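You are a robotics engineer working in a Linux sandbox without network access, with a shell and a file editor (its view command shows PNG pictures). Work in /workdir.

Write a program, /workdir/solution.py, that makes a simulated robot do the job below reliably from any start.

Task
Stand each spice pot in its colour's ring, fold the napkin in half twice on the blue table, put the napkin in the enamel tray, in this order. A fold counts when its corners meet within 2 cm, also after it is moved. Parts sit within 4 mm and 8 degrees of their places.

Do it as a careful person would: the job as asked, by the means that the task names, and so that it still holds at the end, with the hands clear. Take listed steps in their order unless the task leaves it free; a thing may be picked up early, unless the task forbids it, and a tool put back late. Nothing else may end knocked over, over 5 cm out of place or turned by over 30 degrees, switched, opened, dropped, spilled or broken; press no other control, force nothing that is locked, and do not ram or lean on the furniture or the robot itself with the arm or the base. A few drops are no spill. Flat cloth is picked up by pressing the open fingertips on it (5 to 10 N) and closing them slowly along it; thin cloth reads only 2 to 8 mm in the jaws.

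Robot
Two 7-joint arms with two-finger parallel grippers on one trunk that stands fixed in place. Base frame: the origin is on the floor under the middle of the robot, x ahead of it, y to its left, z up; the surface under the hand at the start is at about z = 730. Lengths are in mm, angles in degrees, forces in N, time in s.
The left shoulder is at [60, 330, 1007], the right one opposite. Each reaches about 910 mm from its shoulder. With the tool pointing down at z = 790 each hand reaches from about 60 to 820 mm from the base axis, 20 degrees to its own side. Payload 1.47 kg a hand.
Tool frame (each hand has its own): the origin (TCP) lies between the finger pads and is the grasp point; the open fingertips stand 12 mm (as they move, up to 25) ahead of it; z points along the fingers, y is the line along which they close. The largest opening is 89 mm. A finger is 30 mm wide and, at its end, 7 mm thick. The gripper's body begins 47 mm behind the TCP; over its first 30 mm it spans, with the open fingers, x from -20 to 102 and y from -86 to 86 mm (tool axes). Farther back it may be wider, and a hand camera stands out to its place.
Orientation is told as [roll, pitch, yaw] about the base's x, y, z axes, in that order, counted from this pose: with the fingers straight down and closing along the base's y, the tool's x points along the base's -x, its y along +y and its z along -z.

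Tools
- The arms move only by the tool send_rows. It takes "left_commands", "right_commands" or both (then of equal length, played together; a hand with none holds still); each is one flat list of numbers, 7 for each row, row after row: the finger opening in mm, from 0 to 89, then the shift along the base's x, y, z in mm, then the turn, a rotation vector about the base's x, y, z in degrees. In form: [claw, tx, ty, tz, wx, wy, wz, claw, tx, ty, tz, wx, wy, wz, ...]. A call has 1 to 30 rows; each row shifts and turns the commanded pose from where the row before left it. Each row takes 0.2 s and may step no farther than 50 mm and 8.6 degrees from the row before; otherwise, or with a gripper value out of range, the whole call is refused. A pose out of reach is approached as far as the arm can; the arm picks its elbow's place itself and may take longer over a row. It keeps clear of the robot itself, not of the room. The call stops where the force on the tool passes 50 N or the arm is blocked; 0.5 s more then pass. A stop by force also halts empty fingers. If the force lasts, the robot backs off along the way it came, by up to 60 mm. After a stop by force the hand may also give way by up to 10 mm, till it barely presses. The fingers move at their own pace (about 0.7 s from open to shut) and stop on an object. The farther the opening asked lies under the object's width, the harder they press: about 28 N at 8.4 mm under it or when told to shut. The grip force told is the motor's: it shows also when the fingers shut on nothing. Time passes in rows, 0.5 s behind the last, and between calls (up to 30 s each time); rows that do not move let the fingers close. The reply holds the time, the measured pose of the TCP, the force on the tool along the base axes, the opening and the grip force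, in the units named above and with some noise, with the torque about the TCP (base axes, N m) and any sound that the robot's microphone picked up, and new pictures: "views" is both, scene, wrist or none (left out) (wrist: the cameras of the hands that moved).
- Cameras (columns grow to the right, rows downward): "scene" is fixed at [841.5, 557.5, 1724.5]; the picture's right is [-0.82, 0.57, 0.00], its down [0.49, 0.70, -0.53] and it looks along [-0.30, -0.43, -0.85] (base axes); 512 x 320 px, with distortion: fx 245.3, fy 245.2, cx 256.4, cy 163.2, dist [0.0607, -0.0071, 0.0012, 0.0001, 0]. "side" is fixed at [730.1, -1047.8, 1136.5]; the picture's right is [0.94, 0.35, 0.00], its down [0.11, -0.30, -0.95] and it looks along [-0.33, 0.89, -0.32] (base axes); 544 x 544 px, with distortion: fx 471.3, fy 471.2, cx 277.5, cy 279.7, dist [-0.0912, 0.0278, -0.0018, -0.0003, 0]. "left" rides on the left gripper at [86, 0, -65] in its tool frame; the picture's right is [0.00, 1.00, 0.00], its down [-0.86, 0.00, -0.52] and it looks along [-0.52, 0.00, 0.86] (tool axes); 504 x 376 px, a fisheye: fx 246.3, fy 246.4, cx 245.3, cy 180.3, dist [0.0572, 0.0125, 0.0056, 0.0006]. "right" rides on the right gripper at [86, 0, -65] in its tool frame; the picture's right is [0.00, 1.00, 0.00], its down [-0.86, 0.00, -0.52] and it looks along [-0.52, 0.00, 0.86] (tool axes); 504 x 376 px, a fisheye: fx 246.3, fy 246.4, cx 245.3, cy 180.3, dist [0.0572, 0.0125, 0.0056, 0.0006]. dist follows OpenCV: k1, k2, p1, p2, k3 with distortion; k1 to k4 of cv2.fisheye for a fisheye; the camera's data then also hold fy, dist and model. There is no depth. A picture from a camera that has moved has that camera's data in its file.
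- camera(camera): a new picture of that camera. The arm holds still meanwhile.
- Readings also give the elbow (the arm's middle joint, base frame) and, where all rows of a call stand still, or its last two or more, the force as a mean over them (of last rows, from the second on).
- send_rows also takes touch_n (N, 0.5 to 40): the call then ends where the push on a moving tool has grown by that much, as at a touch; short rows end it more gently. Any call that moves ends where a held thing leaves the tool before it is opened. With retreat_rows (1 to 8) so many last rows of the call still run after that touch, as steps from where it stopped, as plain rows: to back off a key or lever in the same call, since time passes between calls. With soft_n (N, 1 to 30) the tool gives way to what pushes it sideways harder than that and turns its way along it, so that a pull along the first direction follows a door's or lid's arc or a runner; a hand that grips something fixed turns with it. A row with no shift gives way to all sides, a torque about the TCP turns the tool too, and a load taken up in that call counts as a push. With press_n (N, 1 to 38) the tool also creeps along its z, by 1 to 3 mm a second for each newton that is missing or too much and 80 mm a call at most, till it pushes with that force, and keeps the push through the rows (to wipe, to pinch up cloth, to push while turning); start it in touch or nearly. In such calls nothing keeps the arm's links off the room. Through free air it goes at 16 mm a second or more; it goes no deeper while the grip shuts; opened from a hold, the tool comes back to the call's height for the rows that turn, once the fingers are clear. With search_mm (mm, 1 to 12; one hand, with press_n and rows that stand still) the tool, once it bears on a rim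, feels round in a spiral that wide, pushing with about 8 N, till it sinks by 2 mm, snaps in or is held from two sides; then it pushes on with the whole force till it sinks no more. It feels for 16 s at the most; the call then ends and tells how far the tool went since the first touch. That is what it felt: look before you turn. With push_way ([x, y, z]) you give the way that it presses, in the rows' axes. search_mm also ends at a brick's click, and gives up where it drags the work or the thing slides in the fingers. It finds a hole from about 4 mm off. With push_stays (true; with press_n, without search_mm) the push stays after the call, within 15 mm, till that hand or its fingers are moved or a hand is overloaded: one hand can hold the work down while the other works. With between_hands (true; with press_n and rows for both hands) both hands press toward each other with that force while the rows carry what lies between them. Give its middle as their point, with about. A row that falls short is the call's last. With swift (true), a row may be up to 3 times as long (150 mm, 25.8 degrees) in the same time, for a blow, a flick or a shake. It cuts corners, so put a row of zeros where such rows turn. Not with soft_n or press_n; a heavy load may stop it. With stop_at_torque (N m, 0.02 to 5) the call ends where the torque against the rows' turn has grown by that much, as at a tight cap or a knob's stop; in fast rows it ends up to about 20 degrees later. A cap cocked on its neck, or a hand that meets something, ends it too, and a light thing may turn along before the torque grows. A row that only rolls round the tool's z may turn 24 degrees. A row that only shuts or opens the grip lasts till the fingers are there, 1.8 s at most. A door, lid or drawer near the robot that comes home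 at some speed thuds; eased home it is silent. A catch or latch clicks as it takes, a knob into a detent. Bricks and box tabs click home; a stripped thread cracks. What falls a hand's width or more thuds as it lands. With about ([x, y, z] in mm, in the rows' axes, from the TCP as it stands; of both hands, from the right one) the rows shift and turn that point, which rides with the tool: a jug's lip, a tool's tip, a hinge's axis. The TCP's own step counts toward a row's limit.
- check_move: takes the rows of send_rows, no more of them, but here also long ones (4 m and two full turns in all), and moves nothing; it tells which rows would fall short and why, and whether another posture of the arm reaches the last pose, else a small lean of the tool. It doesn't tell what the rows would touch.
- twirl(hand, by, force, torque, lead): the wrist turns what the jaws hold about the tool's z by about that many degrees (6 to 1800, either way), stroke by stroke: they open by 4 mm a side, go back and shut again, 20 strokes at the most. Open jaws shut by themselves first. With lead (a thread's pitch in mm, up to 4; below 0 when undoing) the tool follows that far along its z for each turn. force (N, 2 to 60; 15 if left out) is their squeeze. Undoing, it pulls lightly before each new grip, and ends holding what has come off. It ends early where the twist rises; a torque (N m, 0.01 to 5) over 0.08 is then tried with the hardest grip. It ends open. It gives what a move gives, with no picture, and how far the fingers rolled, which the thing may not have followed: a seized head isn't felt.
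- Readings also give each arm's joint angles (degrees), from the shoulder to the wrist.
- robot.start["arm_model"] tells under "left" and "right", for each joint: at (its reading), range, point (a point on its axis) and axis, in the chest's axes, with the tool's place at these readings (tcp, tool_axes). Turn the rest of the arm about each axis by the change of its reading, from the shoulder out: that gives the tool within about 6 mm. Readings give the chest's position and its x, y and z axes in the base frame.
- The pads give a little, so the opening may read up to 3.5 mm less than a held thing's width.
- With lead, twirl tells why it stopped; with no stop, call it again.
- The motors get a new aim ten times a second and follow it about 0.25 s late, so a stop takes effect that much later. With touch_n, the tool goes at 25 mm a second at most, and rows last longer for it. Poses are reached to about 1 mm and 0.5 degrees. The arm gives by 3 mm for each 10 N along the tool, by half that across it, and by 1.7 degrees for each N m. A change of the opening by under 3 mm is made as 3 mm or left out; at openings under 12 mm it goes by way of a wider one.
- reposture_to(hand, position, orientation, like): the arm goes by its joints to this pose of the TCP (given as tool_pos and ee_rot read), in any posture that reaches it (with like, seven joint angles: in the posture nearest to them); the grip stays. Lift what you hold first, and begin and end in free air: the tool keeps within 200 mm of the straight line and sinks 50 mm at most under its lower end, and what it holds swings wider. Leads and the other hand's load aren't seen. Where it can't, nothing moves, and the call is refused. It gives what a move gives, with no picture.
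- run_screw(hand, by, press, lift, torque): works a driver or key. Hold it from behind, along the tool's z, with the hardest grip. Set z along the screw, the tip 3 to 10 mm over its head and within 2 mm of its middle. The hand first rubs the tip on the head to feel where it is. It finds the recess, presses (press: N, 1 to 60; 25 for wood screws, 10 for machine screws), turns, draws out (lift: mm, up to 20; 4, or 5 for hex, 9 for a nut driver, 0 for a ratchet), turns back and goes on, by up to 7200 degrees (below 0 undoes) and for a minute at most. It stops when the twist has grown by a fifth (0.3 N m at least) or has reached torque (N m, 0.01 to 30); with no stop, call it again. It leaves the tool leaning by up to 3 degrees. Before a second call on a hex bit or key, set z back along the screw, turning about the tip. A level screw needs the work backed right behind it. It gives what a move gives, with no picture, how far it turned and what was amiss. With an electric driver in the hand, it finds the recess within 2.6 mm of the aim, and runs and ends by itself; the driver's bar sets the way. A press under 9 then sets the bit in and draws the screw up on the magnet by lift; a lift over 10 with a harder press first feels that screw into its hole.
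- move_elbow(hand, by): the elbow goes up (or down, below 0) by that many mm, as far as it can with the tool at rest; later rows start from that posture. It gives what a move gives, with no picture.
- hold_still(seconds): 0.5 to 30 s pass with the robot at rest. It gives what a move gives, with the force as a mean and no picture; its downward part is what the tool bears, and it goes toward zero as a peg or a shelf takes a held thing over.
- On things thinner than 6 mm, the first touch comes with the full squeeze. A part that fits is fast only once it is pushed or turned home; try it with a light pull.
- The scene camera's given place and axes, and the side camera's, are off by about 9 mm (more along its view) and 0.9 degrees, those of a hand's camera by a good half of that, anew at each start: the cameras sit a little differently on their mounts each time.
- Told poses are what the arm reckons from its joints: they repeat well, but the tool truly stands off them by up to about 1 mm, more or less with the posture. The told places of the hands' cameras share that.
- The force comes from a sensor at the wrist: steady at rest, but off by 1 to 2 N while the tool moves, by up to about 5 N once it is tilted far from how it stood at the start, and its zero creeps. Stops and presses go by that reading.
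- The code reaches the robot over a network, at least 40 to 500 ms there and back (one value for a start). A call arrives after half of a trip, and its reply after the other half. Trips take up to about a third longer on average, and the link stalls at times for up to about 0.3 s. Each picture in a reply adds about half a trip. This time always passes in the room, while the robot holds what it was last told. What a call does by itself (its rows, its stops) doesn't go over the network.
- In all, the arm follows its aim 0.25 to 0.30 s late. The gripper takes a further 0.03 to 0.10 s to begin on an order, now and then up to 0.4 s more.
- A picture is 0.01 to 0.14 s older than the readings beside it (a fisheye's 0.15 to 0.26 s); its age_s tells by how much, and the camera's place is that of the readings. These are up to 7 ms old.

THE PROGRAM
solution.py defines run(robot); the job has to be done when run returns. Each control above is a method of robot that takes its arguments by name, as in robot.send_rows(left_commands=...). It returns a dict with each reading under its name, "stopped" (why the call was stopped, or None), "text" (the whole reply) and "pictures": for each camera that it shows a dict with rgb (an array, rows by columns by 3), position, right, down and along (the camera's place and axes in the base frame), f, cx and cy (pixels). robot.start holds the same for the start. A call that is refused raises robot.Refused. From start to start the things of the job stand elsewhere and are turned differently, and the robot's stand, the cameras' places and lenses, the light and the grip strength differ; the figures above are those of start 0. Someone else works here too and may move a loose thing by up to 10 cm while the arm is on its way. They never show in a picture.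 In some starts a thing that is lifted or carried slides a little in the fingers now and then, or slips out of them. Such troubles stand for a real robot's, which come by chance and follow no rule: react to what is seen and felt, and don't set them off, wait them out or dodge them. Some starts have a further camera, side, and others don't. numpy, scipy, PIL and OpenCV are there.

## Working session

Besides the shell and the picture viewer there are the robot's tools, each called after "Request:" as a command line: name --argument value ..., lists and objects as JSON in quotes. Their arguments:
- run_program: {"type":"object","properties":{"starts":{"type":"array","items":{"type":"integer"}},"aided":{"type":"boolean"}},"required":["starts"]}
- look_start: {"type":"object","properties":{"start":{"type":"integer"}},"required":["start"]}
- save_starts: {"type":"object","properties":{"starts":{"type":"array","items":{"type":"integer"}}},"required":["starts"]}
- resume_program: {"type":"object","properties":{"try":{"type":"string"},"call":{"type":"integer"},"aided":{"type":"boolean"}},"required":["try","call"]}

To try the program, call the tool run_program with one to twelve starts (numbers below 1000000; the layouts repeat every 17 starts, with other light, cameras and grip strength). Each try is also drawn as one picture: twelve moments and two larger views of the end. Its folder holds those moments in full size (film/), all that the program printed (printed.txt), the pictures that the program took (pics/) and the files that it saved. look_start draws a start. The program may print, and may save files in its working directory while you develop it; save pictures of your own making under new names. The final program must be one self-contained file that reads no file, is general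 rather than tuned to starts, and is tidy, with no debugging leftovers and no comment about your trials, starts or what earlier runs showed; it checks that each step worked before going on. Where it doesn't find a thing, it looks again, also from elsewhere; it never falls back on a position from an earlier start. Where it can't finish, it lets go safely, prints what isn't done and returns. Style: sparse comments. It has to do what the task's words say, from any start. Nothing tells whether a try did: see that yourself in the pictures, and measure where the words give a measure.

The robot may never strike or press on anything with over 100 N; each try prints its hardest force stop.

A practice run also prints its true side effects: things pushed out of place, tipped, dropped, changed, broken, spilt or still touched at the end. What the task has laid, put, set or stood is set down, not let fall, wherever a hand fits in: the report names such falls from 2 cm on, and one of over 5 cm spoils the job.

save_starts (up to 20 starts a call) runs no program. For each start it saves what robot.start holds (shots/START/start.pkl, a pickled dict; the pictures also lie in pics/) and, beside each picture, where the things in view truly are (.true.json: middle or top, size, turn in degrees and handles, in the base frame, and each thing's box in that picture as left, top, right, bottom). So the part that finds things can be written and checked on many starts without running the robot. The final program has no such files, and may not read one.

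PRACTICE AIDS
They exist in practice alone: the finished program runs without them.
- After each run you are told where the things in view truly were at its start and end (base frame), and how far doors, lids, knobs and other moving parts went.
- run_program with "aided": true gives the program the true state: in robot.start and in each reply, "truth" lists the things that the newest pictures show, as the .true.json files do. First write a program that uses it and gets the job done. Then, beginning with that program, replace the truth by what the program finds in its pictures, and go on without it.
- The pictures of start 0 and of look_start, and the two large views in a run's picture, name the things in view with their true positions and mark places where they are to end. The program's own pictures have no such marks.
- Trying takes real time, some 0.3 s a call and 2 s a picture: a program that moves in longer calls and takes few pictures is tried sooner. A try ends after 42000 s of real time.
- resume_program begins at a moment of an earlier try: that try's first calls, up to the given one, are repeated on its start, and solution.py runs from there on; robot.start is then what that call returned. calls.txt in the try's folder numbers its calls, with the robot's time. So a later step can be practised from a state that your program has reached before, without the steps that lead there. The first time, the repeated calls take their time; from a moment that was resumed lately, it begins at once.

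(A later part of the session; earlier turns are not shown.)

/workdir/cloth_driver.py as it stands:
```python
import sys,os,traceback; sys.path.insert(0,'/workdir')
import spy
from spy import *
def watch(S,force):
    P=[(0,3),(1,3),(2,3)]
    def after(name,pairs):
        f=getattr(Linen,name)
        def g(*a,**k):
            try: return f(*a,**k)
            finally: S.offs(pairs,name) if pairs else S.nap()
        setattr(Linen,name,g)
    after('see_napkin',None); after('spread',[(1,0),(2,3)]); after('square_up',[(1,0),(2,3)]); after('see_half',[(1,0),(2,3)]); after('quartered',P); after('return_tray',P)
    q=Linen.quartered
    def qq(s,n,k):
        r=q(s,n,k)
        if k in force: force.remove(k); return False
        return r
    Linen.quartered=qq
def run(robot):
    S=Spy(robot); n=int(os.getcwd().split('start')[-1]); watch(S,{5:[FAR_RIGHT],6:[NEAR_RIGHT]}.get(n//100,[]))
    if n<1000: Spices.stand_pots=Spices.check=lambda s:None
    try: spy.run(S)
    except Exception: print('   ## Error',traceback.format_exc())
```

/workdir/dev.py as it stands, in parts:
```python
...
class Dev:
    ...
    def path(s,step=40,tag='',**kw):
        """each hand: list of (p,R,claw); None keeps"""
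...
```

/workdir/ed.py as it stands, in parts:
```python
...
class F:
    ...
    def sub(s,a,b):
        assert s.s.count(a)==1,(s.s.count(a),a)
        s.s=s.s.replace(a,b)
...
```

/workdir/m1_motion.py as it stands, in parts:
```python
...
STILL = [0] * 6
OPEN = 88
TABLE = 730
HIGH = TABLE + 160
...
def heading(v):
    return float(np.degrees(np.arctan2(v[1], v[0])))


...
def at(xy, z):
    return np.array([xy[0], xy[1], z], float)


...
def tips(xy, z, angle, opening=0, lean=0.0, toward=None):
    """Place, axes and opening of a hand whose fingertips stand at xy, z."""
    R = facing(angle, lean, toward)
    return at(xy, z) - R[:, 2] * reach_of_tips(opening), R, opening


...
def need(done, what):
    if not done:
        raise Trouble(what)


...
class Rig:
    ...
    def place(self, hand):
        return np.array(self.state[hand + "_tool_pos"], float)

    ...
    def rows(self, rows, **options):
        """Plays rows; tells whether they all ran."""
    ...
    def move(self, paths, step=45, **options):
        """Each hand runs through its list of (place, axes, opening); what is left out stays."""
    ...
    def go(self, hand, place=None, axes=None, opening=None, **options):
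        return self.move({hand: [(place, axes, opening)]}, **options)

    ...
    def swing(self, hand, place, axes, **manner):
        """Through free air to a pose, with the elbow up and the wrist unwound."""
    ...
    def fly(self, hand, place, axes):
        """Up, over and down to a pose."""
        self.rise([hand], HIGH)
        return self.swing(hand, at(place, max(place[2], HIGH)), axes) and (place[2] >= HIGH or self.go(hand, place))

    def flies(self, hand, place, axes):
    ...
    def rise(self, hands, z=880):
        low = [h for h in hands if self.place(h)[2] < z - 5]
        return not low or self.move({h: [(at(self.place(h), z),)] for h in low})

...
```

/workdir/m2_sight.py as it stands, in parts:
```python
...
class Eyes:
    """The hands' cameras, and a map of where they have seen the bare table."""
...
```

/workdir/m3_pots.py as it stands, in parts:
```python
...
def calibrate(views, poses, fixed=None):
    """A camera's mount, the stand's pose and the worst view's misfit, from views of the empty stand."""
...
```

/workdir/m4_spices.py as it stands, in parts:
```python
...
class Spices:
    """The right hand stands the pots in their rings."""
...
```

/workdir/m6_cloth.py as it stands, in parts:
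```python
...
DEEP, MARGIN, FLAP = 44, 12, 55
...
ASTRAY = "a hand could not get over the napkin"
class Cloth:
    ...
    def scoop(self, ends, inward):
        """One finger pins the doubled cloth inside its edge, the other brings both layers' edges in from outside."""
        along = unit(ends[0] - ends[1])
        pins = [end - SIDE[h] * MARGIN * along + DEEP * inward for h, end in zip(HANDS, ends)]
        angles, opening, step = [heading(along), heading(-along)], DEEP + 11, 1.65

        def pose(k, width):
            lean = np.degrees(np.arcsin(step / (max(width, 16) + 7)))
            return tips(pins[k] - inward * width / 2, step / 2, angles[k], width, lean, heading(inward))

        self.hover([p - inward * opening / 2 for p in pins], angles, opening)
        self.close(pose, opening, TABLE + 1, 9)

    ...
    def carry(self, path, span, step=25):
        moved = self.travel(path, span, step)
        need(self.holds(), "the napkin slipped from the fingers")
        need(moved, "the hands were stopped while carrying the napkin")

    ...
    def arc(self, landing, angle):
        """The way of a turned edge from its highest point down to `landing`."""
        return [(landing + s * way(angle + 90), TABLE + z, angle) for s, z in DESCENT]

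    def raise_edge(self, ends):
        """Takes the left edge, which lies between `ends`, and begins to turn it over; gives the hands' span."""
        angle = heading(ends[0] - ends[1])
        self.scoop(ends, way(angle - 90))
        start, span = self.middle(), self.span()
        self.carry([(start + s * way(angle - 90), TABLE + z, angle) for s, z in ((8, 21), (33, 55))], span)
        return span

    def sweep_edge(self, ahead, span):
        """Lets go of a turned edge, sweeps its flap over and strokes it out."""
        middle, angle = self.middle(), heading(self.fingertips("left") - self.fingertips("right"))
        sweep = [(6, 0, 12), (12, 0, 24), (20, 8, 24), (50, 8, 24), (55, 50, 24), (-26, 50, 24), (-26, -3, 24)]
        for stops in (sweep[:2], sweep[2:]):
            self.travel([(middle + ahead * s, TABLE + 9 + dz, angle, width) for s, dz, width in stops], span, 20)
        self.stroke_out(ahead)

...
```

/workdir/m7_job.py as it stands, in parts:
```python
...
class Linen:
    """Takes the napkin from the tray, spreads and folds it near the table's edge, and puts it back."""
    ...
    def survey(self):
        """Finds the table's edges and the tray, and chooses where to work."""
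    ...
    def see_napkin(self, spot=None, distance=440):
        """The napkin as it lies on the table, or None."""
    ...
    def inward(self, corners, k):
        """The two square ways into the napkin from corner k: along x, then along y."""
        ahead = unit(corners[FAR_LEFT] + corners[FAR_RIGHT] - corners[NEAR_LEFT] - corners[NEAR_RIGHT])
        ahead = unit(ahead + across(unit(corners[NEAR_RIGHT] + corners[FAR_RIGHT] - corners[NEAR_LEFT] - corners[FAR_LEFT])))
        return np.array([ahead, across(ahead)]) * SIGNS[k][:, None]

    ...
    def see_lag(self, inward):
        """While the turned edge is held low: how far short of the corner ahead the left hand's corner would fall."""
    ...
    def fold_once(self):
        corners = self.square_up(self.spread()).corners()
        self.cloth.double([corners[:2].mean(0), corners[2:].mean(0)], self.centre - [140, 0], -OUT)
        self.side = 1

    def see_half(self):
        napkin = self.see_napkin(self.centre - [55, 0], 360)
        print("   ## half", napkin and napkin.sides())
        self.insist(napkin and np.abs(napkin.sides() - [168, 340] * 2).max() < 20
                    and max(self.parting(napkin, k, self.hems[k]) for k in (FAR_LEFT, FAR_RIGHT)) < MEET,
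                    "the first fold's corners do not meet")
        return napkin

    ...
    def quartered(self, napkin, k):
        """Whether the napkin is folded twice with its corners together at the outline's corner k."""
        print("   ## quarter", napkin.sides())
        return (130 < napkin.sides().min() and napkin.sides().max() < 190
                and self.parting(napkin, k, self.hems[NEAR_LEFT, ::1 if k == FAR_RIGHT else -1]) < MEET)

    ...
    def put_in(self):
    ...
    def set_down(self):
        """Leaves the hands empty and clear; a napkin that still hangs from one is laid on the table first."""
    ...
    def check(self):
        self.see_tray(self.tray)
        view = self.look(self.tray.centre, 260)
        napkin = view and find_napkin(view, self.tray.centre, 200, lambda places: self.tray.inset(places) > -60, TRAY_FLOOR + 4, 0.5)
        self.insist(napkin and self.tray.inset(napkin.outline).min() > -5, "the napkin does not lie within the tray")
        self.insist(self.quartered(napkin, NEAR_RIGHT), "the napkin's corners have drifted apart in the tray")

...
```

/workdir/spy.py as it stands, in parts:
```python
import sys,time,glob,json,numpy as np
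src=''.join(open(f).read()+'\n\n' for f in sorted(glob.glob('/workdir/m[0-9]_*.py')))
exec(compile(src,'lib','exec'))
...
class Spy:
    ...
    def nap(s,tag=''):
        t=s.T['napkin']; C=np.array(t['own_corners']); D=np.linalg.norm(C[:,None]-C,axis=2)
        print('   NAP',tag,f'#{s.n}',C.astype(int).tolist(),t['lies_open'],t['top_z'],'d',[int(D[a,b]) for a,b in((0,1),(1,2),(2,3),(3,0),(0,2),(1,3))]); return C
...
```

```bash
cd /workdir && cat ed.py && python3 - <<'E'
from ed import F
with F('m6_cloth.py') as f:
    f.sub("DEEP + 11, 1.65","DEEP + 11, 0.5")
with F('m1_motion.py') as f:
    f.sub('''        self.rise([hand], HIGH)
        return self.swing(hand, at(place, max(place[2], HIGH)), axes) and (place[2] >= HIGH or self.go(hand, place))
''','''        for z in (HIGH, HIGH + 130):
            self.rise([hand], z)
            if self.swing(hand, at(place, max(place[2], HIGH)), axes):
                return place[2] >= HIGH or self.go(hand, place)
        return False
''')
E
cat > nudge_driver.py <<'E'
import sys,os,traceback; sys.path.insert(0,'/workdir')
import spy
from spy import *
from cloth_driver import watch
P=[(0,3),(1,3),(2,3)]
def nudge(rig,corner,inward,wide):
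    back,ahead=inward
    spot,angle,w=(corner+58*back-20*ahead,heading(ahead),OPEN) if wide else (corner+7*back-14*ahead,heading(ahead)-90,0)
    need(rig.move({"left":[tips(spot,TABLE+z,angle,w) for z in (100,40)]}) and rig.move({"left":[tips(spot,TABLE+4,angle,w)]},touch_n=4),ASTRAY)
    rig.rows({"left":[[w,*STILL]]*4},press_n=3)
    rig.rows({"left":[[w,*(4*ahead),0,0,0,0]]*15+[[w,*STILL]]*3},press_n=3)
    rig.rows({"left":[[w,*(-s*ahead),dz,0,0,0] for s,dz in ((6,1),(10,10),(0,30))]})
def run(robot):
    S=Spy(robot); n=int(os.getcwd().split('start')[-1]); watch(S,[])
    g=Rig(S); e=Eyes(g); sp=Spices(g,e); sp.calibrate(); L=Linen(g,e,sp.stand); cloth=L.cloth
    try:
        L.survey()
        for _ in range(3):
            try: L.fold_once(); napkin=L.see_half(); break
            except Trouble as t: print('Trouble',t); L.set_down()
        corners=napkin.corners(); back,left=inward=L.inward(corners,FAR_RIGHT)
        sc=cloth.scoop
        def scoop(*a): sc(*a); S.camera(camera='left'); S.nap('scooped')
        cloth.scoop=scoop
        span=cloth.raise_edge(corners[FAR_LEFT]+np.outer([0,166],back))
        landing=corners[FAR_RIGHT]+[MARGIN+5+span/2,FLAP]@inward
        cloth.carry(cloth.arc(landing,heading(-back)),span); L.see_lag(inward); S.nap('landed')
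        cloth.sweep_edge(-left,span); spot=landing+30*left
        for k in range(4):
            napkin=L.see_napkin(spot,260); L.quartered(napkin,FAR_RIGHT); spot=napkin.middle
            if k<3: nudge(g,napkin.corners()[FAR_RIGHT],inward,n%2)
        L.tip=napkin.corners()[NEAR_LEFT]; L.put_in(); L.check()
    except Exception: print('   ## Error',traceback.format_exc())
E
cp nudge_driver.py solution.py
```

```text
import re
class F:
    def __init__(s,f): s.f=f; s.s=open(f).read()
    def __enter__(s): return s
    def __exit__(s,t,*a):
        if t is None: open(s.f,'w').write(s.s)
    def sub(s,a,b):
        assert s.s.count(a)==1,(s.s.count(a),a)
        s.s=s.s.replace(a,b)
    def block(s,name,new):
        ind=re.search(r'(?m)^( *)def '+name+r'\(',s.s)[1]
        m=re.search(r'(?m)^'+ind+r'def '+name+r'\(.*?(?=\n+ {0,'+str(len(ind))+r'}(def|class) |\n*\Z)',s.s,re.S)
        if new: s.s=s.s[:m.start()]+new.rstrip('\n')+s.s[m.end():]
        else: s.s=s.s[:m.start()].rstrip('\n')+s.s[m.end():]
```

Request:
run_program --starts '[720,721,722,723,724,725,726,727,728,729,730,731]' --aided true

```text
start 720: the program ran to its end; ended at 408 s after 229 calls; force stops 0; side effects: none; picture: runs/128_start720/film.png
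truly, at the start (base frame, mm): spice stand middle [494.0, -321.0, 743.0], turned 5.0 degrees; salt pot middle [272.0, -456.0, 758.0], turned -80.0 degrees; pepper pot middle [495.0, -532.0, 758.0], turned 64.0 degrees; chilli pot middle [408.0, -513.0, 758.0], turned 58.0 degrees; turmeric pot middle [505.0, -459.0, 758.0], turned 19.0 degrees; coriander pot middle [735.0, -555.0, 758.0], turned 35.0 degrees; cumin pot middle [642.0, -549.0, 758.0], turned -63.0 degrees; ginger pot middle [464.0, -597.0, 758.0], turned 33.0 degrees; cloves pot middle [565.0, -655.0, 758.0], turned 108.0 degrees; napkin middle [565.0, 315.0, 749.0], its own corners [[544.0, 436.0, 735.0], [416.0, 271.0, 735.0], [561.0, 183.0, 735.0], [699.0, 355.0, 735.0]], 39% lying open; blue table top [640.0, -55.0, 730.0], turned -90.0 degrees; linen tray top [566.0, 313.0, 734.0], turned -121.0 degrees; yellow t-shirt middle [730.0, -47.0, 763.0], its own corners (two of the hem, then the upper outer ends) [[677.0, -126.0, 732.0], [657.0, 49.0, 735.0], [725.0, 20.0, 731.0], [733.0, -69.0, 731.0]], the middle of its top edge [747.0, 17.0, 732.0], 18% lying open; enamel tray middle [566.0, 313.0, 742.0], turned -121.0 degrees
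truly, at the end (base frame, mm): spice stand middle [494.0, -321.0, 743.0], turned 5.0 degrees; salt pot middle [272.0, -456.0, 758.0], turned -80.0 degrees; pepper pot middle [495.0, -532.0, 758.0], turned 64.0 degrees; chilli pot middle [408.0, -513.0, 758.0], turned 58.0 degrees; turmeric pot middle [505.0, -459.0, 758.0], turned 19.0 degrees; coriander pot middle [735.0, -555.0, 758.0], turned 35.0 degrees; cumin pot middle [642.0, -549.0, 758.0], turned -63.0 degrees; ginger pot middle [464.0, -597.0, 758.0], turned 33.0 degrees; cloves pot middle [565.0, -655.0, 758.0], turned 108.0 degrees; napkin middle [464.0, 377.0, 742.0], its own corners [[570.0, 330.0, 735.0], [561.0, 341.0, 735.0], [536.0, 329.0, 735.0], [405.0, 370.0, 735.0]], 24% lying open; blue table top [640.0, -55.0, 730.0], turned -90.0 degrees; linen tray top [451.0, 371.0, 734.0], turned -169.0 degrees; enamel tray middle [451.0, 371.0, 742.0], turned -169.0 degrees
truly, parts that move: door lever turns from 0 (shut) to 40 (open) degrees: -0 at the start, -0 to -0 on the way, -0 at the end

start 721: the program ran to its end; ended at 483 s after 226 calls; force stops 0; side effects: none; picture: runs/128_start721/film.png
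truly, at the start (base frame, mm): spice stand middle [459.0, -118.0, 743.0], turned -97.0 degrees; salt pot middle [438.0, -324.0, 758.0], turned 22.0 degrees; pepper pot middle [553.0, -307.0, 758.0], turned 10.0 degrees; chilli pot middle [723.0, -448.0, 758.0], turned 121.0 degrees; turmeric pot middle [671.0, -358.0, 758.0], turned -178.0 degrees; coriander pot middle [652.0, -162.0, 758.0], turned 10.0 degrees; cumin pot middle [539.0, -538.0, 758.0], turned -17.0 degrees; ginger pot middle [630.0, -477.0, 758.0], turned -89.0 degrees; cloves pot middle [334.0, -482.0, 758.0], turned 154.0 degrees; napkin middle [679.0, 401.0, 749.0], its own corners [[594.0, 489.0, 735.0], [580.0, 281.0, 735.0], [749.0, 288.0, 735.0], [768.0, 509.0, 735.0]], 39% lying open; blue table top [690.0, 45.0, 730.0], turned -90.0 degrees; linen tray top [682.0, 400.0, 734.0], turned -87.0 degrees
truly, at the end (base frame, mm): spice stand middle [459.0, -118.0, 743.0], turned -97.0 degrees; salt pot middle [438.0, -324.0, 758.0], turned 22.0 degrees; pepper pot middle [553.0, -307.0, 758.0], turned 10.0 degrees; chilli pot middle [723.0, -448.0, 758.0], turned 121.0 degrees; turmeric pot middle [671.0, -358.0, 758.0], turned -178.0 degrees; coriander pot middle [652.0, -162.0, 758.0], turned 10.0 degrees; cumin pot middle [539.0, -538.0, 758.0], turned -17.0 degrees; ginger pot middle [630.0, -477.0, 758.0], turned -89.0 degrees; cloves pot middle [334.0, -482.0, 758.0], turned 154.0 degrees; napkin middle [455.0, 540.0, 742.0], its own corners [[380.0, 459.0, 737.0], [379.0, 464.0, 736.0], [388.0, 444.0, 737.0], [396.0, 444.0, 735.0]], 24% lying open; blue table top [690.0, 45.0, 730.0], turned -90.0 degrees; linen tray top [450.0, 535.0, 734.0], turned -169.0 degrees; enamel tray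 middle [450.0, 535.0, 742.0], turned -169.0 degrees; inner sleeve middle [520.0, -665.0, 767.0], turned 0.0 degrees

start 722: the program ran to its end; ended at 418 s after 238 calls; force stops 0; side effects: none; picture: runs/128_start722/film.png
truly, at the start (base frame, mm): spice stand middle [463.0, -309.0, 743.0], turned 7.0 degrees; salt pot middle [652.0, -610.0, 758.0], turned -149.0 degrees; pepper pot middle [482.0, -529.0, 758.0], turned -37.0 degrees; chilli pot middle [557.0, -586.0, 758.0], turned 148.0 degrees; turmeric pot middle [560.0, -439.0, 758.0], turned -60.0 degrees; coriander pot middle [583.0, -658.0, 758.0], turned 180.0 degrees; cumin pot middle [417.0, -495.0, 758.0], turned -132.0 degrees; ginger pot middle [371.0, -621.0, 758.0], turned 168.0 degrees; cloves pot middle [270.0, -444.0, 758.0], turned 153.0 degrees; napkin middle [588.0, 308.0, 749.0], its own corners [[506.0, 398.0, 735.0], [484.0, 191.0, 735.0], [654.0, 193.0, 735.0], [681.0, 412.0, 735.0]], 39% lying open; blue table top [640.0, -105.0, 730.0], turned -90.0 degrees; linen tray top [590.0, 306.0, 734.0], turned -89.0 degrees; inner sleeve middle [470.0, -815.0, 767.0], turned 0.0 degrees; enamel tray middle [590.0, 306.0, 742.0], turned -89.0 degrees; yellow t-shirt middle [730.0, -97.0, 763.0], its own corners (two of the hem, then the upper outer ends) [[677.0, -176.0, 732.0], [657.0, -1.0, 735.0], [725.0, -30.0, 731.0], [733.0, -119.0, 731.0]], the middle of its top edge [747.0, -33.0, 732.0], 18% lying open
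truly, at the end (base frame, mm): spice stand middle [463.0, -309.0, 743.0], turned 7.0 degrees; salt pot middle [652.0, -610.0, 758.0], turned -149.0 degrees; pepper pot middle [482.0, -529.0, 758.0], turned -37.0 degrees; chilli pot middle [557.0, -586.0, 758.0], turned 148.0 degrees; turmeric pot middle [560.0, -439.0, 758.0], turned -60.0 degrees; coriander pot middle [583.0, -658.0, 758.0], turned 180.0 degrees; cumin pot middle [417.0, -495.0, 758.0], turned -132.0 degrees; ginger pot middle [371.0, -621.0, 758.0], turned 168.0 degrees; cloves pot middle [270.0, -444.0, 758.0], turned 153.0 degrees; napkin middle [507.0, 346.0, 740.0], its own corners [[613.0, 309.0, 735.0], [597.0, 299.0, 737.0], [607.0, 293.0, 735.0], [602.0, 294.0, 735.0]], 26% lying open; blue table top [640.0, -105.0, 730.0], turned -90.0 degrees; linen tray top [492.0, 350.0, 734.0], turned -169.0 degrees; enamel tray middle [492.0, 350.0, 742.0], turned -169.0 degrees

start 723: the program ran to its end; ended at 429 s after 232 calls; force stops 0; side effects: none; picture: runs/128_start723/film.png
truly, at the start (base frame, mm): spice stand middle [365.0, -83.0, 743.0], turned -75.0 degrees; salt pot middle [629.0, -449.0, 758.0], turned 20.0 degrees; pepper pot middle [495.0, -322.0, 758.0], turned -151.0 degrees; chilli pot middle [564.0, -317.0, 758.0], turned -179.0 degrees; turmeric pot middle [564.0, -450.0, 758.0], turned -147.0 degrees; coriander pot middle [709.0, -468.0, 758.0], turned 117.0 degrees; cumin pot middle [386.0, -358.0, 758.0], turned 105.0 degrees; ginger pot middle [588.0, -542.0, 758.0], turned -155.0 degrees; cloves pot middle [785.0, -541.0, 758.0], turned -26.0 degrees; napkin middle [664.0, 390.0, 749.0], its own corners [[614.0, 502.0, 735.0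], [529.0, 312.0, 735.0], [691.0, 260.0, 735.0], [785.0, 460.0, 735.0]], 39% lying open; blue table top [640.0, 45.0, 730.0], turned -90.0 degrees; linen tray top [666.0, 388.0, 734.0], turned -107.0 degrees
truly, at the end (base frame, mm): spice stand middle [365.0, -120.0, 743.0], turned -77.0 degrees; salt pot middle [629.0, -449.0, 758.0], turned 20.0 degrees; pepper pot middle [495.0, -322.0, 758.0], turned -151.0 degrees; chilli pot middle [564.0, -317.0, 758.0], turned -179.0 degrees; turmeric pot middle [564.0, -450.0, 758.0], turned -147.0 degrees; coriander pot middle [709.0, -468.0, 758.0], turned 117.0 degrees; cumin pot middle [386.0, -358.0, 758.0], turned 105.0 degrees; ginger pot middle [588.0, -542.0, 758.0], turned -155.0 degrees; cloves pot middle [785.0, -541.0, 758.0], turned -26.0 degrees; napkin middle [410.0, 539.0, 742.0], its own corners [[331.0, 460.0, 739.0], [329.0, 463.0, 737.0], [333.0, 454.0, 737.0], [342.0, 452.0, 735.0]], 24% lying open; blue table top [640.0, 45.0, 730.0], turned -90.0 degrees; linen tray top [408.0, 531.0, 734.0], turned -169.0 degrees; enamel tray middle [408.0, 531.0, 742.0], turned -169.0 degrees; inner sleeve middle [470.0, -665.0, 767.0], turned 0.0 degrees

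start 724: the program ran to its end; ended at 411 s after 229 calls; force stops 0; side effects: none; picture: runs/128_start724/film.png
truly, at the start (base frame, mm): spice stand middle [487.0, -155.0, 743.0], turned 67.0 degrees; salt pot middle [493.0, -525.0, 758.0], turned -35.0 degrees; pepper pot middle [563.0, -297.0, 758.0], turned -160.0 degrees; chilli pot middle [433.0, -417.0, 758.0], turned 91.0 degrees; turmeric pot middle [613.0, -416.0, 758.0], turned 52.0 degrees; coriander pot middle [672.0, -536.0, 758.0], turned 140.0 degrees; cumin pot middle [825.0, -444.0, 758.0], turned -40.0 degrees; ginger pot middle [737.0, -421.0, 758.0], turned 19.0 degrees; cloves pot middle [504.0, -387.0, 758.0], turned -124.0 degrees; napkin middle [450.0, 314.0, 749.0], its own corners [[403.0, 427.0, 735.0], [314.0, 239.0, 735.0], [474.0, 184.0, 735.0], [573.0, 381.0, 735.0]], 39% lying open; blue table top [640.0, 45.0, 730.0], turned -90.0 degrees; linen tray top [452.0, 312.0, 734.0], turned -109.0 degrees; inner sleeve middle [470.0, -665.0, 767.0], turned 0.0 degrees; enamel tray middle [452.0, 312.0, 742.0], turned -109.0 degrees; flame spreader middle [455.0, -760.0, 743.0], turned 0.0 degrees; outer sleeve middle [580.0, -695.0, 764.0], turned 0.0 degrees
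truly, at the end (base frame, mm): spice stand middle [487.0, -155.0, 743.0], turned 67.0 degrees; salt pot middle [493.0, -525.0, 758.0], turned -35.0 degrees; pepper pot middle [563.0, -297.0, 758.0], turned -160.0 degrees; chilli pot middle [433.0, -417.0, 758.0], turned 91.0 degrees; turmeric pot middle [613.0, -416.0, 758.0], turned 52.0 degrees; coriander pot middle [672.0, -536.0, 758.0], turned 140.0 degrees; cumin pot middle [825.0, -444.0, 758.0], turned -40.0 degrees; ginger pot middle [737.0, -421.0, 758.0], turned 19.0 degrees; cloves pot middle [504.0, -387.0, 758.0], turned -124.0 degrees; napkin middle [375.0, 318.0, 742.0], its own corners [[310.0, 227.0, 736.0], [309.0, 228.0, 735.0], [323.0, 213.0, 735.0], [335.0, 214.0, 735.0]], 25% lying open; blue table top [640.0, 45.0, 730.0], turned -90.0 degrees; linen tray top [368.0, 318.0, 734.0], turned -169.0 degrees; enamel tray middle [368.0, 318.0, 742.0], turned -169.0 degrees; inner sleeve middle [470.0, -665.0, 767.0], turned 0.0 degrees

start 725: the program ran to its end; ended at 463 s after 204 calls; force stops 0; side effects: none; picture: runs/128_start725/film.png
truly, at the start (base frame, mm): spice stand middle [595.0, -375.0, 743.0], turned -90.0 degrees; salt pot middle [752.0, -620.0, 758.0], turned -123.0 degrees; pepper pot middle [365.0, -244.0, 758.0], turned -104.0 degrees; chilli pot middle [606.0, -520.0, 758.0], turned 17.0 degrees; turmeric pot middle [734.0, -553.0, 758.0], turned 53.0 degrees; coriander pot middle [649.0, -611.0, 758.0], turned 162.0 degrees; cumin pot middle [360.0, -448.0, 758.0], turned 61.0 degrees; ginger pot middle [509.0, -485.0, 758.0], turned 86.0 degrees; cloves pot middle [585.0, -646.0, 758.0], turned 98.0 degrees; napkin middle [527.0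, 268.0, 749.0], its own corners [[471.0, 377.0, 735.0], [397.0, 182.0, 735.0], [561.0, 140.0, 735.0], [643.0, 345.0, 735.0]], 39% lying open; blue table top [690.0, -55.0, 730.0], turned -90.0 degrees; linen tray top [529.0, 266.0, 734.0], turned -104.0 degrees; enamel tray middle [529.0, 266.0, 742.0], turned -104.0 degrees; inner sleeve middle [520.0, -765.0, 767.0], turned 0.0 degrees; flame spreader middle [505.0, -860.0, 743.0], turned 0.0 degrees; yellow t-shirt middle [780.0, -47.0, 763.0], its own corners (two of the hem, then the upper outer ends) [[727.0, -126.0, 732.0], [707.0, 49.0, 735.0], [775.0, 20.0, 731.0], [783.0, -69.0, 731.0]], the middle of its top edge [797.0, 17.0, 732.0], 18% lying open
truly, at the end (base frame, mm): spice stand middle [595.0, -375.0, 743.0], turned -90.0 degrees; salt pot middle [752.0, -620.0, 758.0], turned -123.0 degrees; pepper pot middle [365.0, -244.0, 758.0], turned -104.0 degrees; chilli pot middle [606.0, -520.0, 758.0], turned 17.0 degrees; turmeric pot middle [734.0, -553.0, 758.0], turned 53.0 degrees; coriander pot middle [649.0, -611.0, 758.0], turned 162.0 degrees; cumin pot middle [360.0, -448.0, 758.0], turned 61.0 degrees; ginger pot middle [509.0, -485.0, 758.0], turned 86.0 degrees; cloves pot middle [585.0, -646.0, 758.0], turned 98.0 degrees; napkin middle [446.0, 434.0, 741.0], its own corners [[367.0, 360.0, 739.0], [363.0, 367.0, 739.0], [364.0, 347.0, 736.0], [374.0, 347.0, 735.0]], 25% lying open; blue table top [690.0, -55.0, 730.0], turned -90.0 degrees; linen tray top [452.0, 418.0, 734.0], turned -169.0 degrees; enamel tray middle [452.0, 418.0, 742.0], turned -169.0 degrees
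truly, parts that move: door lever turns from 0 (shut) to 40 (open) degrees: -0 at the start, -0 to -0 on the way, -0 at the end

start 726: the program ran to its end; ended at 392 s after 215 calls; force stops 0; side effects: none; picture: runs/128_start726/film.png
truly, at the start (base frame, mm): spice stand middle [512.0, -254.0, 743.0], turned 102.0 degrees; salt pot middle [549.0, -406.0, 758.0], turned 82.0 degrees; pepper pot middle [543.0, -460.0, 758.0], turned 177.0 degrees; chilli pot middle [603.0, -410.0, 758.0], turned 174.0 degrees; turmeric pot middle [553.0, -550.0, 758.0], turned 121.0 degrees; coriander pot middle [692.0, -162.0, 758.0], turned -168.0 degrees; cumin pot middle [686.0, -345.0, 758.0], turned 179.0 degrees; ginger pot middle [694.0, -509.0, 758.0], turned 121.0 degrees; cloves pot middle [712.0, -441.0, 758.0], turned 38.0 degrees; napkin middle [657.0, 420.0, 749.0], its own corners [[624.0, 538.0, 735.0], [513.0, 362.0, 735.0], [665.0, 288.0, 735.0], [787.0, 473.0, 735.0]], 39% lying open; blue table top [740.0, 45.0, 730.0], turned -90.0 degrees; linen tray top [659.0, 418.0, 734.0], turned -116.0 degrees; inner sleeve middle [570.0, -665.0, 767.0], turned 0.0 degrees; flame spreader middle [555.0, -760.0, 743.0], turned 0.0 degrees; filler cap middle [580.0, -840.0, 740.0], turned 0.0 degrees; enamel tray middle [659.0, 418.0, 742.0], turned -116.0 degrees
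truly, at the end (base frame, mm): spice stand middle [512.0, -254.0, 743.0], turned 102.0 degrees; salt pot middle [549.0, -406.0, 758.0], turned 82.0 degrees; pepper pot middle [543.0, -460.0, 758.0], turned 177.0 degrees; chilli pot middle [603.0, -410.0, 758.0], turned 174.0 degrees; turmeric pot middle [553.0, -550.0, 758.0], turned 121.0 degrees; coriander pot middle [692.0, -162.0, 758.0], turned -168.0 degrees; cumin pot middle [686.0, -345.0, 758.0], turned 179.0 degrees; ginger pot middle [694.0, -509.0, 758.0], turned 121.0 degrees; cloves pot middle [712.0, -441.0, 758.0], turned 38.0 degrees; napkin middle [554.0, 368.0, 741.0], its own corners [[657.0, 330.0, 736.0], [643.0, 316.0, 736.0], [650.0, 317.0, 735.0], [644.0, 312.0, 735.0]], 24% lying open; blue table top [740.0, 45.0, 730.0], turned -90.0 degrees; linen tray top [545.0, 363.0, 734.0], turned -169.0 degrees; enamel tray middle [545.0, 363.0, 742.0], turned -169.0 degrees; inner sleeve middle [570.0, -665.0, 767.0], turned 0.0 degrees

start 727: the program ran to its end; ended at 400 s after 212 calls; force stops 0; side effects: none; picture: runs/128_start727/film.png
truly, at the start (base frame, mm): spice stand middle [417.0, -263.0, 743.0], turned -81.0 degrees; salt pot middle [539.0, -377.0, 758.0], turned 176.0 degrees; pepper pot middle [856.0, -465.0, 758.0], turned 2.0 degrees; chilli pot middle [788.0, -598.0, 758.0], turned 139.0 degrees; turmeric pot middle [568.0, -492.0, 758.0], turned 66.0 degrees; coriander pot middle [636.0, -505.0, 758.0], turned 23.0 degrees; cumin pot middle [630.0, -433.0, 758.0], turned 44.0 degrees; ginger pot middle [567.0, -432.0, 758.0], turned -78.0 degrees; cloves pot middle [570.0, -147.0, 758.0], turned -159.0 degrees; napkin middle [519.0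, 296.0, 749.0], its own corners [[436.0, 386.0, 735.0], [416.0, 179.0, 735.0], [586.0, 182.0, 735.0], [610.0, 402.0, 735.0]], 39% lying open; blue table top [690.0, -5.0, 730.0], turned -90.0 degrees; linen tray top [521.0, 295.0, 734.0], turned -88.0 degrees; enamel tray middle [521.0, 295.0, 742.0], turned -88.0 degrees; inner sleeve middle [520.0, -715.0, 767.0], turned 0.0 degrees; flame spreader middle [505.0, -810.0, 743.0], turned 0.0 degrees; yellow t-shirt middle [780.0, 3.0, 763.0], its own corners (two of the hem, then the upper outer ends) [[727.0, -76.0, 732.0], [707.0, 99.0, 735.0], [775.0, 70.0, 731.0], [783.0, -19.0, 731.0]], the middle of its top edge [797.0, 67.0, 732.0], 18% lying open
truly, at the end (base frame, mm): spice stand middle [417.0, -263.0, 743.0], turned -81.0 degrees; salt pot middle [539.0, -377.0, 758.0], turned 176.0 degrees; pepper pot middle [856.0, -465.0, 758.0], turned 2.0 degrees; chilli pot middle [788.0, -598.0, 758.0], turned 139.0 degrees; turmeric pot middle [568.0, -492.0, 758.0], turned 66.0 degrees; coriander pot middle [636.0, -505.0, 758.0], turned 23.0 degrees; cumin pot middle [630.0, -433.0, 758.0], turned 44.0 degrees; ginger pot middle [567.0, -432.0, 758.0], turned -78.0 degrees; cloves pot middle [569.0, -148.0, 758.0], turned -159.0 degrees; napkin middle [466.0, 367.0, 739.0], its own corners [[399.0, 275.0, 737.0], [395.0, 281.0, 737.0], [408.0, 268.0, 735.0], [412.0, 268.0, 735.0]], 25% lying open; blue table top [690.0, -5.0, 730.0], turned -90.0 degrees; linen tray top [462.0, 359.0, 734.0], turned -169.0 degrees; enamel tray middle [462.0, 359.0, 742.0], turned -169.0 degrees; inner sleeve middle [520.0, -715.0, 767.0], turned 0.0 degrees

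start 728: the program ran to its end; ended at 479 s after 251 calls; force stops 0; side effects: none; picture: runs/128_start728/film.png
truly, at the start (base frame, mm): spice stand middle [465.0, -260.0, 743.0], turned 150.0 degrees; salt pot middle [462.0, -659.0, 758.0], turned -158.0 degrees; pepper pot middle [386.0, -478.0, 758.0], turned -132.0 degrees; chilli pot middle [533.0, -596.0, 758.0], turned -97.0 degrees; turmeric pot middle [460.0, -597.0, 758.0], turned 39.0 degrees; coriander pot middle [786.0, -590.0, 758.0], turned 30.0 degrees; cumin pot middle [587.0, -623.0, 758.0], turned 132.0 degrees; ginger pot middle [628.0, -682.0, 758.0], turned 129.0 degrees; cloves pot middle [640.0, -557.0, 758.0], turned 179.0 degrees; napkin middle [691.0, 187.0, 749.0], its own corners [[624.0, 290.0, 735.0], [571.0, 88.0, 735.0], [738.0, 64.0, 735.0], [799.0, 276.0, 735.0]], 39% lying open; blue table top [690.0, -105.0, 730.0], turned -90.0 degrees; linen tray top [693.0, 186.0, 734.0], turned -98.0 degrees; inner sleeve middle [520.0, -815.0, 767.0], turned 0.0 degrees; enamel tray middle [693.0, 186.0, 742.0], turned -98.0 degrees; yellow t-shirt middle [780.0, -97.0, 763.0], its own corners (two of the hem, then the upper outer ends) [[727.0, -176.0, 732.0], [707.0, -1.0, 735.0], [775.0, -30.0, 731.0], [783.0, -119.0, 731.0]], the middle of its top edge [797.0, -33.0, 732.0], 18% lying open; flame spreader middle [505.0, -910.0, 743.0], turned 0.0 degrees
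truly, at the end (base frame, mm): spice stand middle [465.0, -260.0, 743.0], turned 150.0 degrees; salt pot middle [462.0, -659.0, 758.0], turned -158.0 degrees; pepper pot middle [386.0, -478.0, 758.0], turned -132.0 degrees; chilli pot middle [533.0, -596.0, 758.0], turned -97.0 degrees; turmeric pot middle [460.0, -597.0, 758.0], turned 39.0 degrees; coriander pot middle [786.0, -590.0, 758.0], turned 30.0 degrees; cumin pot middle [587.0, -623.0, 758.0], turned 132.0 degrees; ginger pot middle [628.0, -682.0, 758.0], turned 129.0 degrees; cloves pot middle [640.0, -557.0, 758.0], turned 179.0 degrees; napkin middle [508.0, 375.0, 740.0], its own corners [[609.0, 341.0, 738.0], [604.0, 333.0, 736.0], [611.0, 345.0, 738.0], [611.0, 336.0, 735.0]], 26% lying open; blue table top [690.0, -105.0, 730.0], turned -90.0 degrees; linen tray top [494.0, 378.0, 734.0], turned -170.0 degrees; enamel tray middle [494.0, 378.0, 742.0], turned -170.0 degrees
truly, parts that move: door lever turns from 0 (shut) to 40 (open) degrees: -0 at the start, -0 to -0 on the way, -0 at the end

start 729: the program ran to its end; ended at 408 s after 218 calls; force stops 0; side effects: none; picture: runs/128_start729/film.png
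truly, at the start (base frame, mm): spice stand middle [650.0, -391.0, 743.0], turned -77.0 degrees; salt pot middle [413.0, -524.0, 758.0], turned 95.0 degrees; pepper pot middle [519.0, -329.0, 758.0], turned -123.0 degrees; chilli pot middle [714.0, -636.0, 758.0], turned 126.0 degrees; turmeric pot middle [543.0, -541.0, 758.0], turned 133.0 degrees; coriander pot middle [630.0, -660.0, 758.0], turned -19.0 degrees; cumin pot middle [616.0, -544.0, 758.0], turned 2.0 degrees; ginger pot middle [800.0, -594.0, 758.0], turned -154.0 degrees; cloves pot middle [716.0, -559.0, 758.0], turned 58.0 degrees; napkin middle [636.0, 306.0, 749.0], its own corners [[569.0, 408.0, 735.0], [516.0, 207.0, 735.0], [684.0, 183.0, 735.0], [744.0, 395.0, 735.0]], 39% lying open; blue table top [740.0, -55.0, 730.0], turned -90.0 degrees; linen tray top [638.0, 304.0, 734.0], turned -98.0 degrees; enamel tray middle [638.0, 304.0, 742.0], turned -98.0 degrees; inner sleeve middle [570.0, -765.0, 767.0], turned 0.0 degrees; yellow t-shirt middle [830.0, -47.0, 763.0], its own corners (two of the hem, then the upper outer ends) [[777.0, -126.0, 732.0], [757.0, 49.0, 735.0], [825.0, 20.0, 731.0], [833.0, -69.0, 731.0]], the middle of its top edge [847.0, 17.0, 732.0], 18% lying open
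truly, at the end (base frame, mm): spice stand middle [650.0, -391.0, 743.0], turned -77.0 degrees; salt pot middle [413.0, -524.0, 758.0], turned 95.0 degrees; pepper pot middle [519.0, -329.0, 758.0], turned -123.0 degrees; chilli pot middle [714.0, -636.0, 758.0], turned 126.0 degrees; turmeric pot middle [543.0, -541.0, 758.0], turned 133.0 degrees; coriander pot middle [630.0, -660.0, 758.0], turned -19.0 degrees; cumin pot middle [616.0, -544.0, 758.0], turned 2.0 degrees; ginger pot middle [800.0, -594.0, 758.0], turned -154.0 degrees; cloves pot middle [716.0, -559.0, 758.0], turned 58.0 degrees; napkin middle [500.0, 405.0, 740.0], its own corners [[435.0, 314.0, 739.0], [430.0, 325.0, 738.0], [418.0, 329.0, 747.0], [417.0, 325.0, 735.0]], 25% lying open; blue table top [740.0, -55.0, 730.0], turned -90.0 degrees; linen tray top [499.0, 395.0, 734.0], turned -169.0 degrees; enamel tray middle [499.0, 395.0, 742.0], turned -169.0 degrees
truly, parts that move: door lever turns from 0 (shut) to 40 (open) degrees: -0 at the start, -0 to -0 on the way, -0 at the end

start 730: the program ran to its end; ended at 389 s after 215 calls; force stops 0; side effects: none; picture: runs/128_start730/film.png
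truly, at the start (base frame, mm): spice stand middle [515.0, -252.0, 743.0], turned -7.0 degrees; salt pot middle [471.0, -522.0, 758.0], turned 3.0 degrees; pepper pot middle [625.0, -544.0, 758.0], turned 117.0 degrees; chilli pot middle [393.0, -359.0, 758.0], turned -164.0 degrees; turmeric pot middle [545.0, -506.0, 758.0], turned -131.0 degrees; coriander pot middle [652.0, -609.0, 758.0], turned 18.0 degrees; cumin pot middle [405.0, -569.0, 758.0], turned -68.0 degrees; ginger pot middle [550.0, -565.0, 758.0], turned 7.0 degrees; cloves pot middle [822.0, -533.0, 758.0], turned 72.0 degrees; napkin middle [525.0, 279.0, 749.0], its own corners [[441.0, 368.0, 735.0], [423.0, 161.0, 735.0], [593.0, 166.0, 735.0], [615.0, 386.0, 735.0]], 39% lying open; blue table top [640.0, -55.0, 730.0], turned -90.0 degrees; linen tray top [527.0, 278.0, 734.0], turned -88.0 degrees; enamel tray middle [527.0, 278.0, 742.0], turned -88.0 degrees; yellow t-shirt middle [730.0, -47.0, 763.0], its own corners (two of the hem, then the upper outer ends) [[677.0, -126.0, 732.0], [657.0, 49.0, 735.0], [725.0, 20.0, 731.0], [733.0, -69.0, 731.0]], the middle of its top edge [747.0, 17.0, 732.0], 18% lying open
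truly, at the end (base frame, mm): spice stand middle [515.0, -252.0, 743.0], turned -7.0 degrees; salt pot middle [471.0, -522.0, 758.0], turned 3.0 degrees; pepper pot middle [625.0, -544.0, 758.0], turned 117.0 degrees; chilli pot middle [393.0, -359.0, 758.0], turned -164.0 degrees; turmeric pot middle [545.0, -506.0, 758.0], turned -131.0 degrees; coriander pot middle [652.0, -609.0, 758.0], turned 18.0 degrees; cumin pot middle [405.0, -569.0, 758.0], turned -68.0 degrees; ginger pot middle [550.0, -565.0, 758.0], turned 7.0 degrees; cloves pot middle [822.0, -533.0, 758.0], turned 72.0 degrees; napkin middle [456.0, 380.0, 743.0], its own corners [[561.0, 336.0, 736.0], [544.0, 342.0, 736.0], [552.0, 333.0, 735.0], [403.0, 368.0, 735.0]], 24% lying open; blue table top [640.0, -55.0, 730.0], turned -90.0 degrees; linen tray top [446.0, 371.0, 734.0], turned -169.0 degrees; enamel tray middle [446.0, 371.0, 742.0], turned -169.0 degrees
truly, parts that move: door lever turns from 0 (shut) to 40 (open) degrees: -0 at the start, -0 to -0 on the way, -0 at the end

start 731: the program ran to its end; ended at 531 s after 256 calls; force stops 0; side effects: none; picture: runs/128_start731/film.png
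truly, at the start (base frame, mm): spice stand middle [447.0, -171.0, 743.0], turned -123.0 degrees; salt pot middle [770.0, -473.0, 758.0], turned 158.0 degrees; pepper pot middle [609.0, -325.0, 758.0], turned -73.0 degrees; chilli pot middle [518.0, -535.0, 758.0], turned -17.0 degrees; turmeric pot middle [613.0, -380.0, 758.0], turned -84.0 degrees; coriander pot middle [519.0, -387.0, 758.0], turned -47.0 degrees; cumin pot middle [634.0, -497.0, 758.0], turned -143.0 degrees; ginger pot middle [623.0, -446.0, 758.0], turned 89.0 degrees; cloves pot middle [365.0, -483.0, 758.0], turned 134.0 degrees; napkin middle [670.0, 318.0, 749.0], its own corners [[560.0, 372.0, 735.0], [618.0, 172.0, 735.0], [775.0, 237.0, 735.0], [717.0, 450.0, 735.0]], 39% lying open; blue table top [640.0, -5.0, 730.0], turned -90.0 degrees; linen tray top [673.0, 318.0, 734.0], turned -67.0 degrees
truly, at the end (base frame, mm): spice stand middle [447.0, -171.0, 743.0], turned -123.0 degrees; salt pot middle [770.0, -473.0, 758.0], turned 158.0 degrees; pepper pot middle [609.0, -325.0, 758.0], turned -73.0 degrees; chilli pot middle [518.0, -535.0, 758.0], turned -17.0 degrees; turmeric pot middle [613.0, -380.0, 758.0], turned -84.0 degrees; coriander pot middle [519.0, -387.0, 758.0], turned -47.0 degrees; cumin pot middle [634.0, -497.0, 758.0], turned -143.0 degrees; ginger pot middle [623.0, -446.0, 758.0], turned 89.0 degrees; cloves pot middle [365.0, -483.0, 758.0], turned 134.0 degrees; napkin middle [431.0, 439.0, 739.0], its own corners [[381.0, 349.0, 737.0], [372.0, 355.0, 737.0], [339.0, 356.0, 735.0], [346.0, 353.0, 735.0]], 28% lying open; blue table top [640.0, -5.0, 730.0], turned -90.0 degrees; linen tray top [433.0, 431.0, 734.0], turned -169.0 degrees; enamel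 tray middle [433.0, 431.0, 742.0], turned -169.0 degrees; inner sleeve middle [470.0, -715.0, 767.0], turned 0.0 degrees
```

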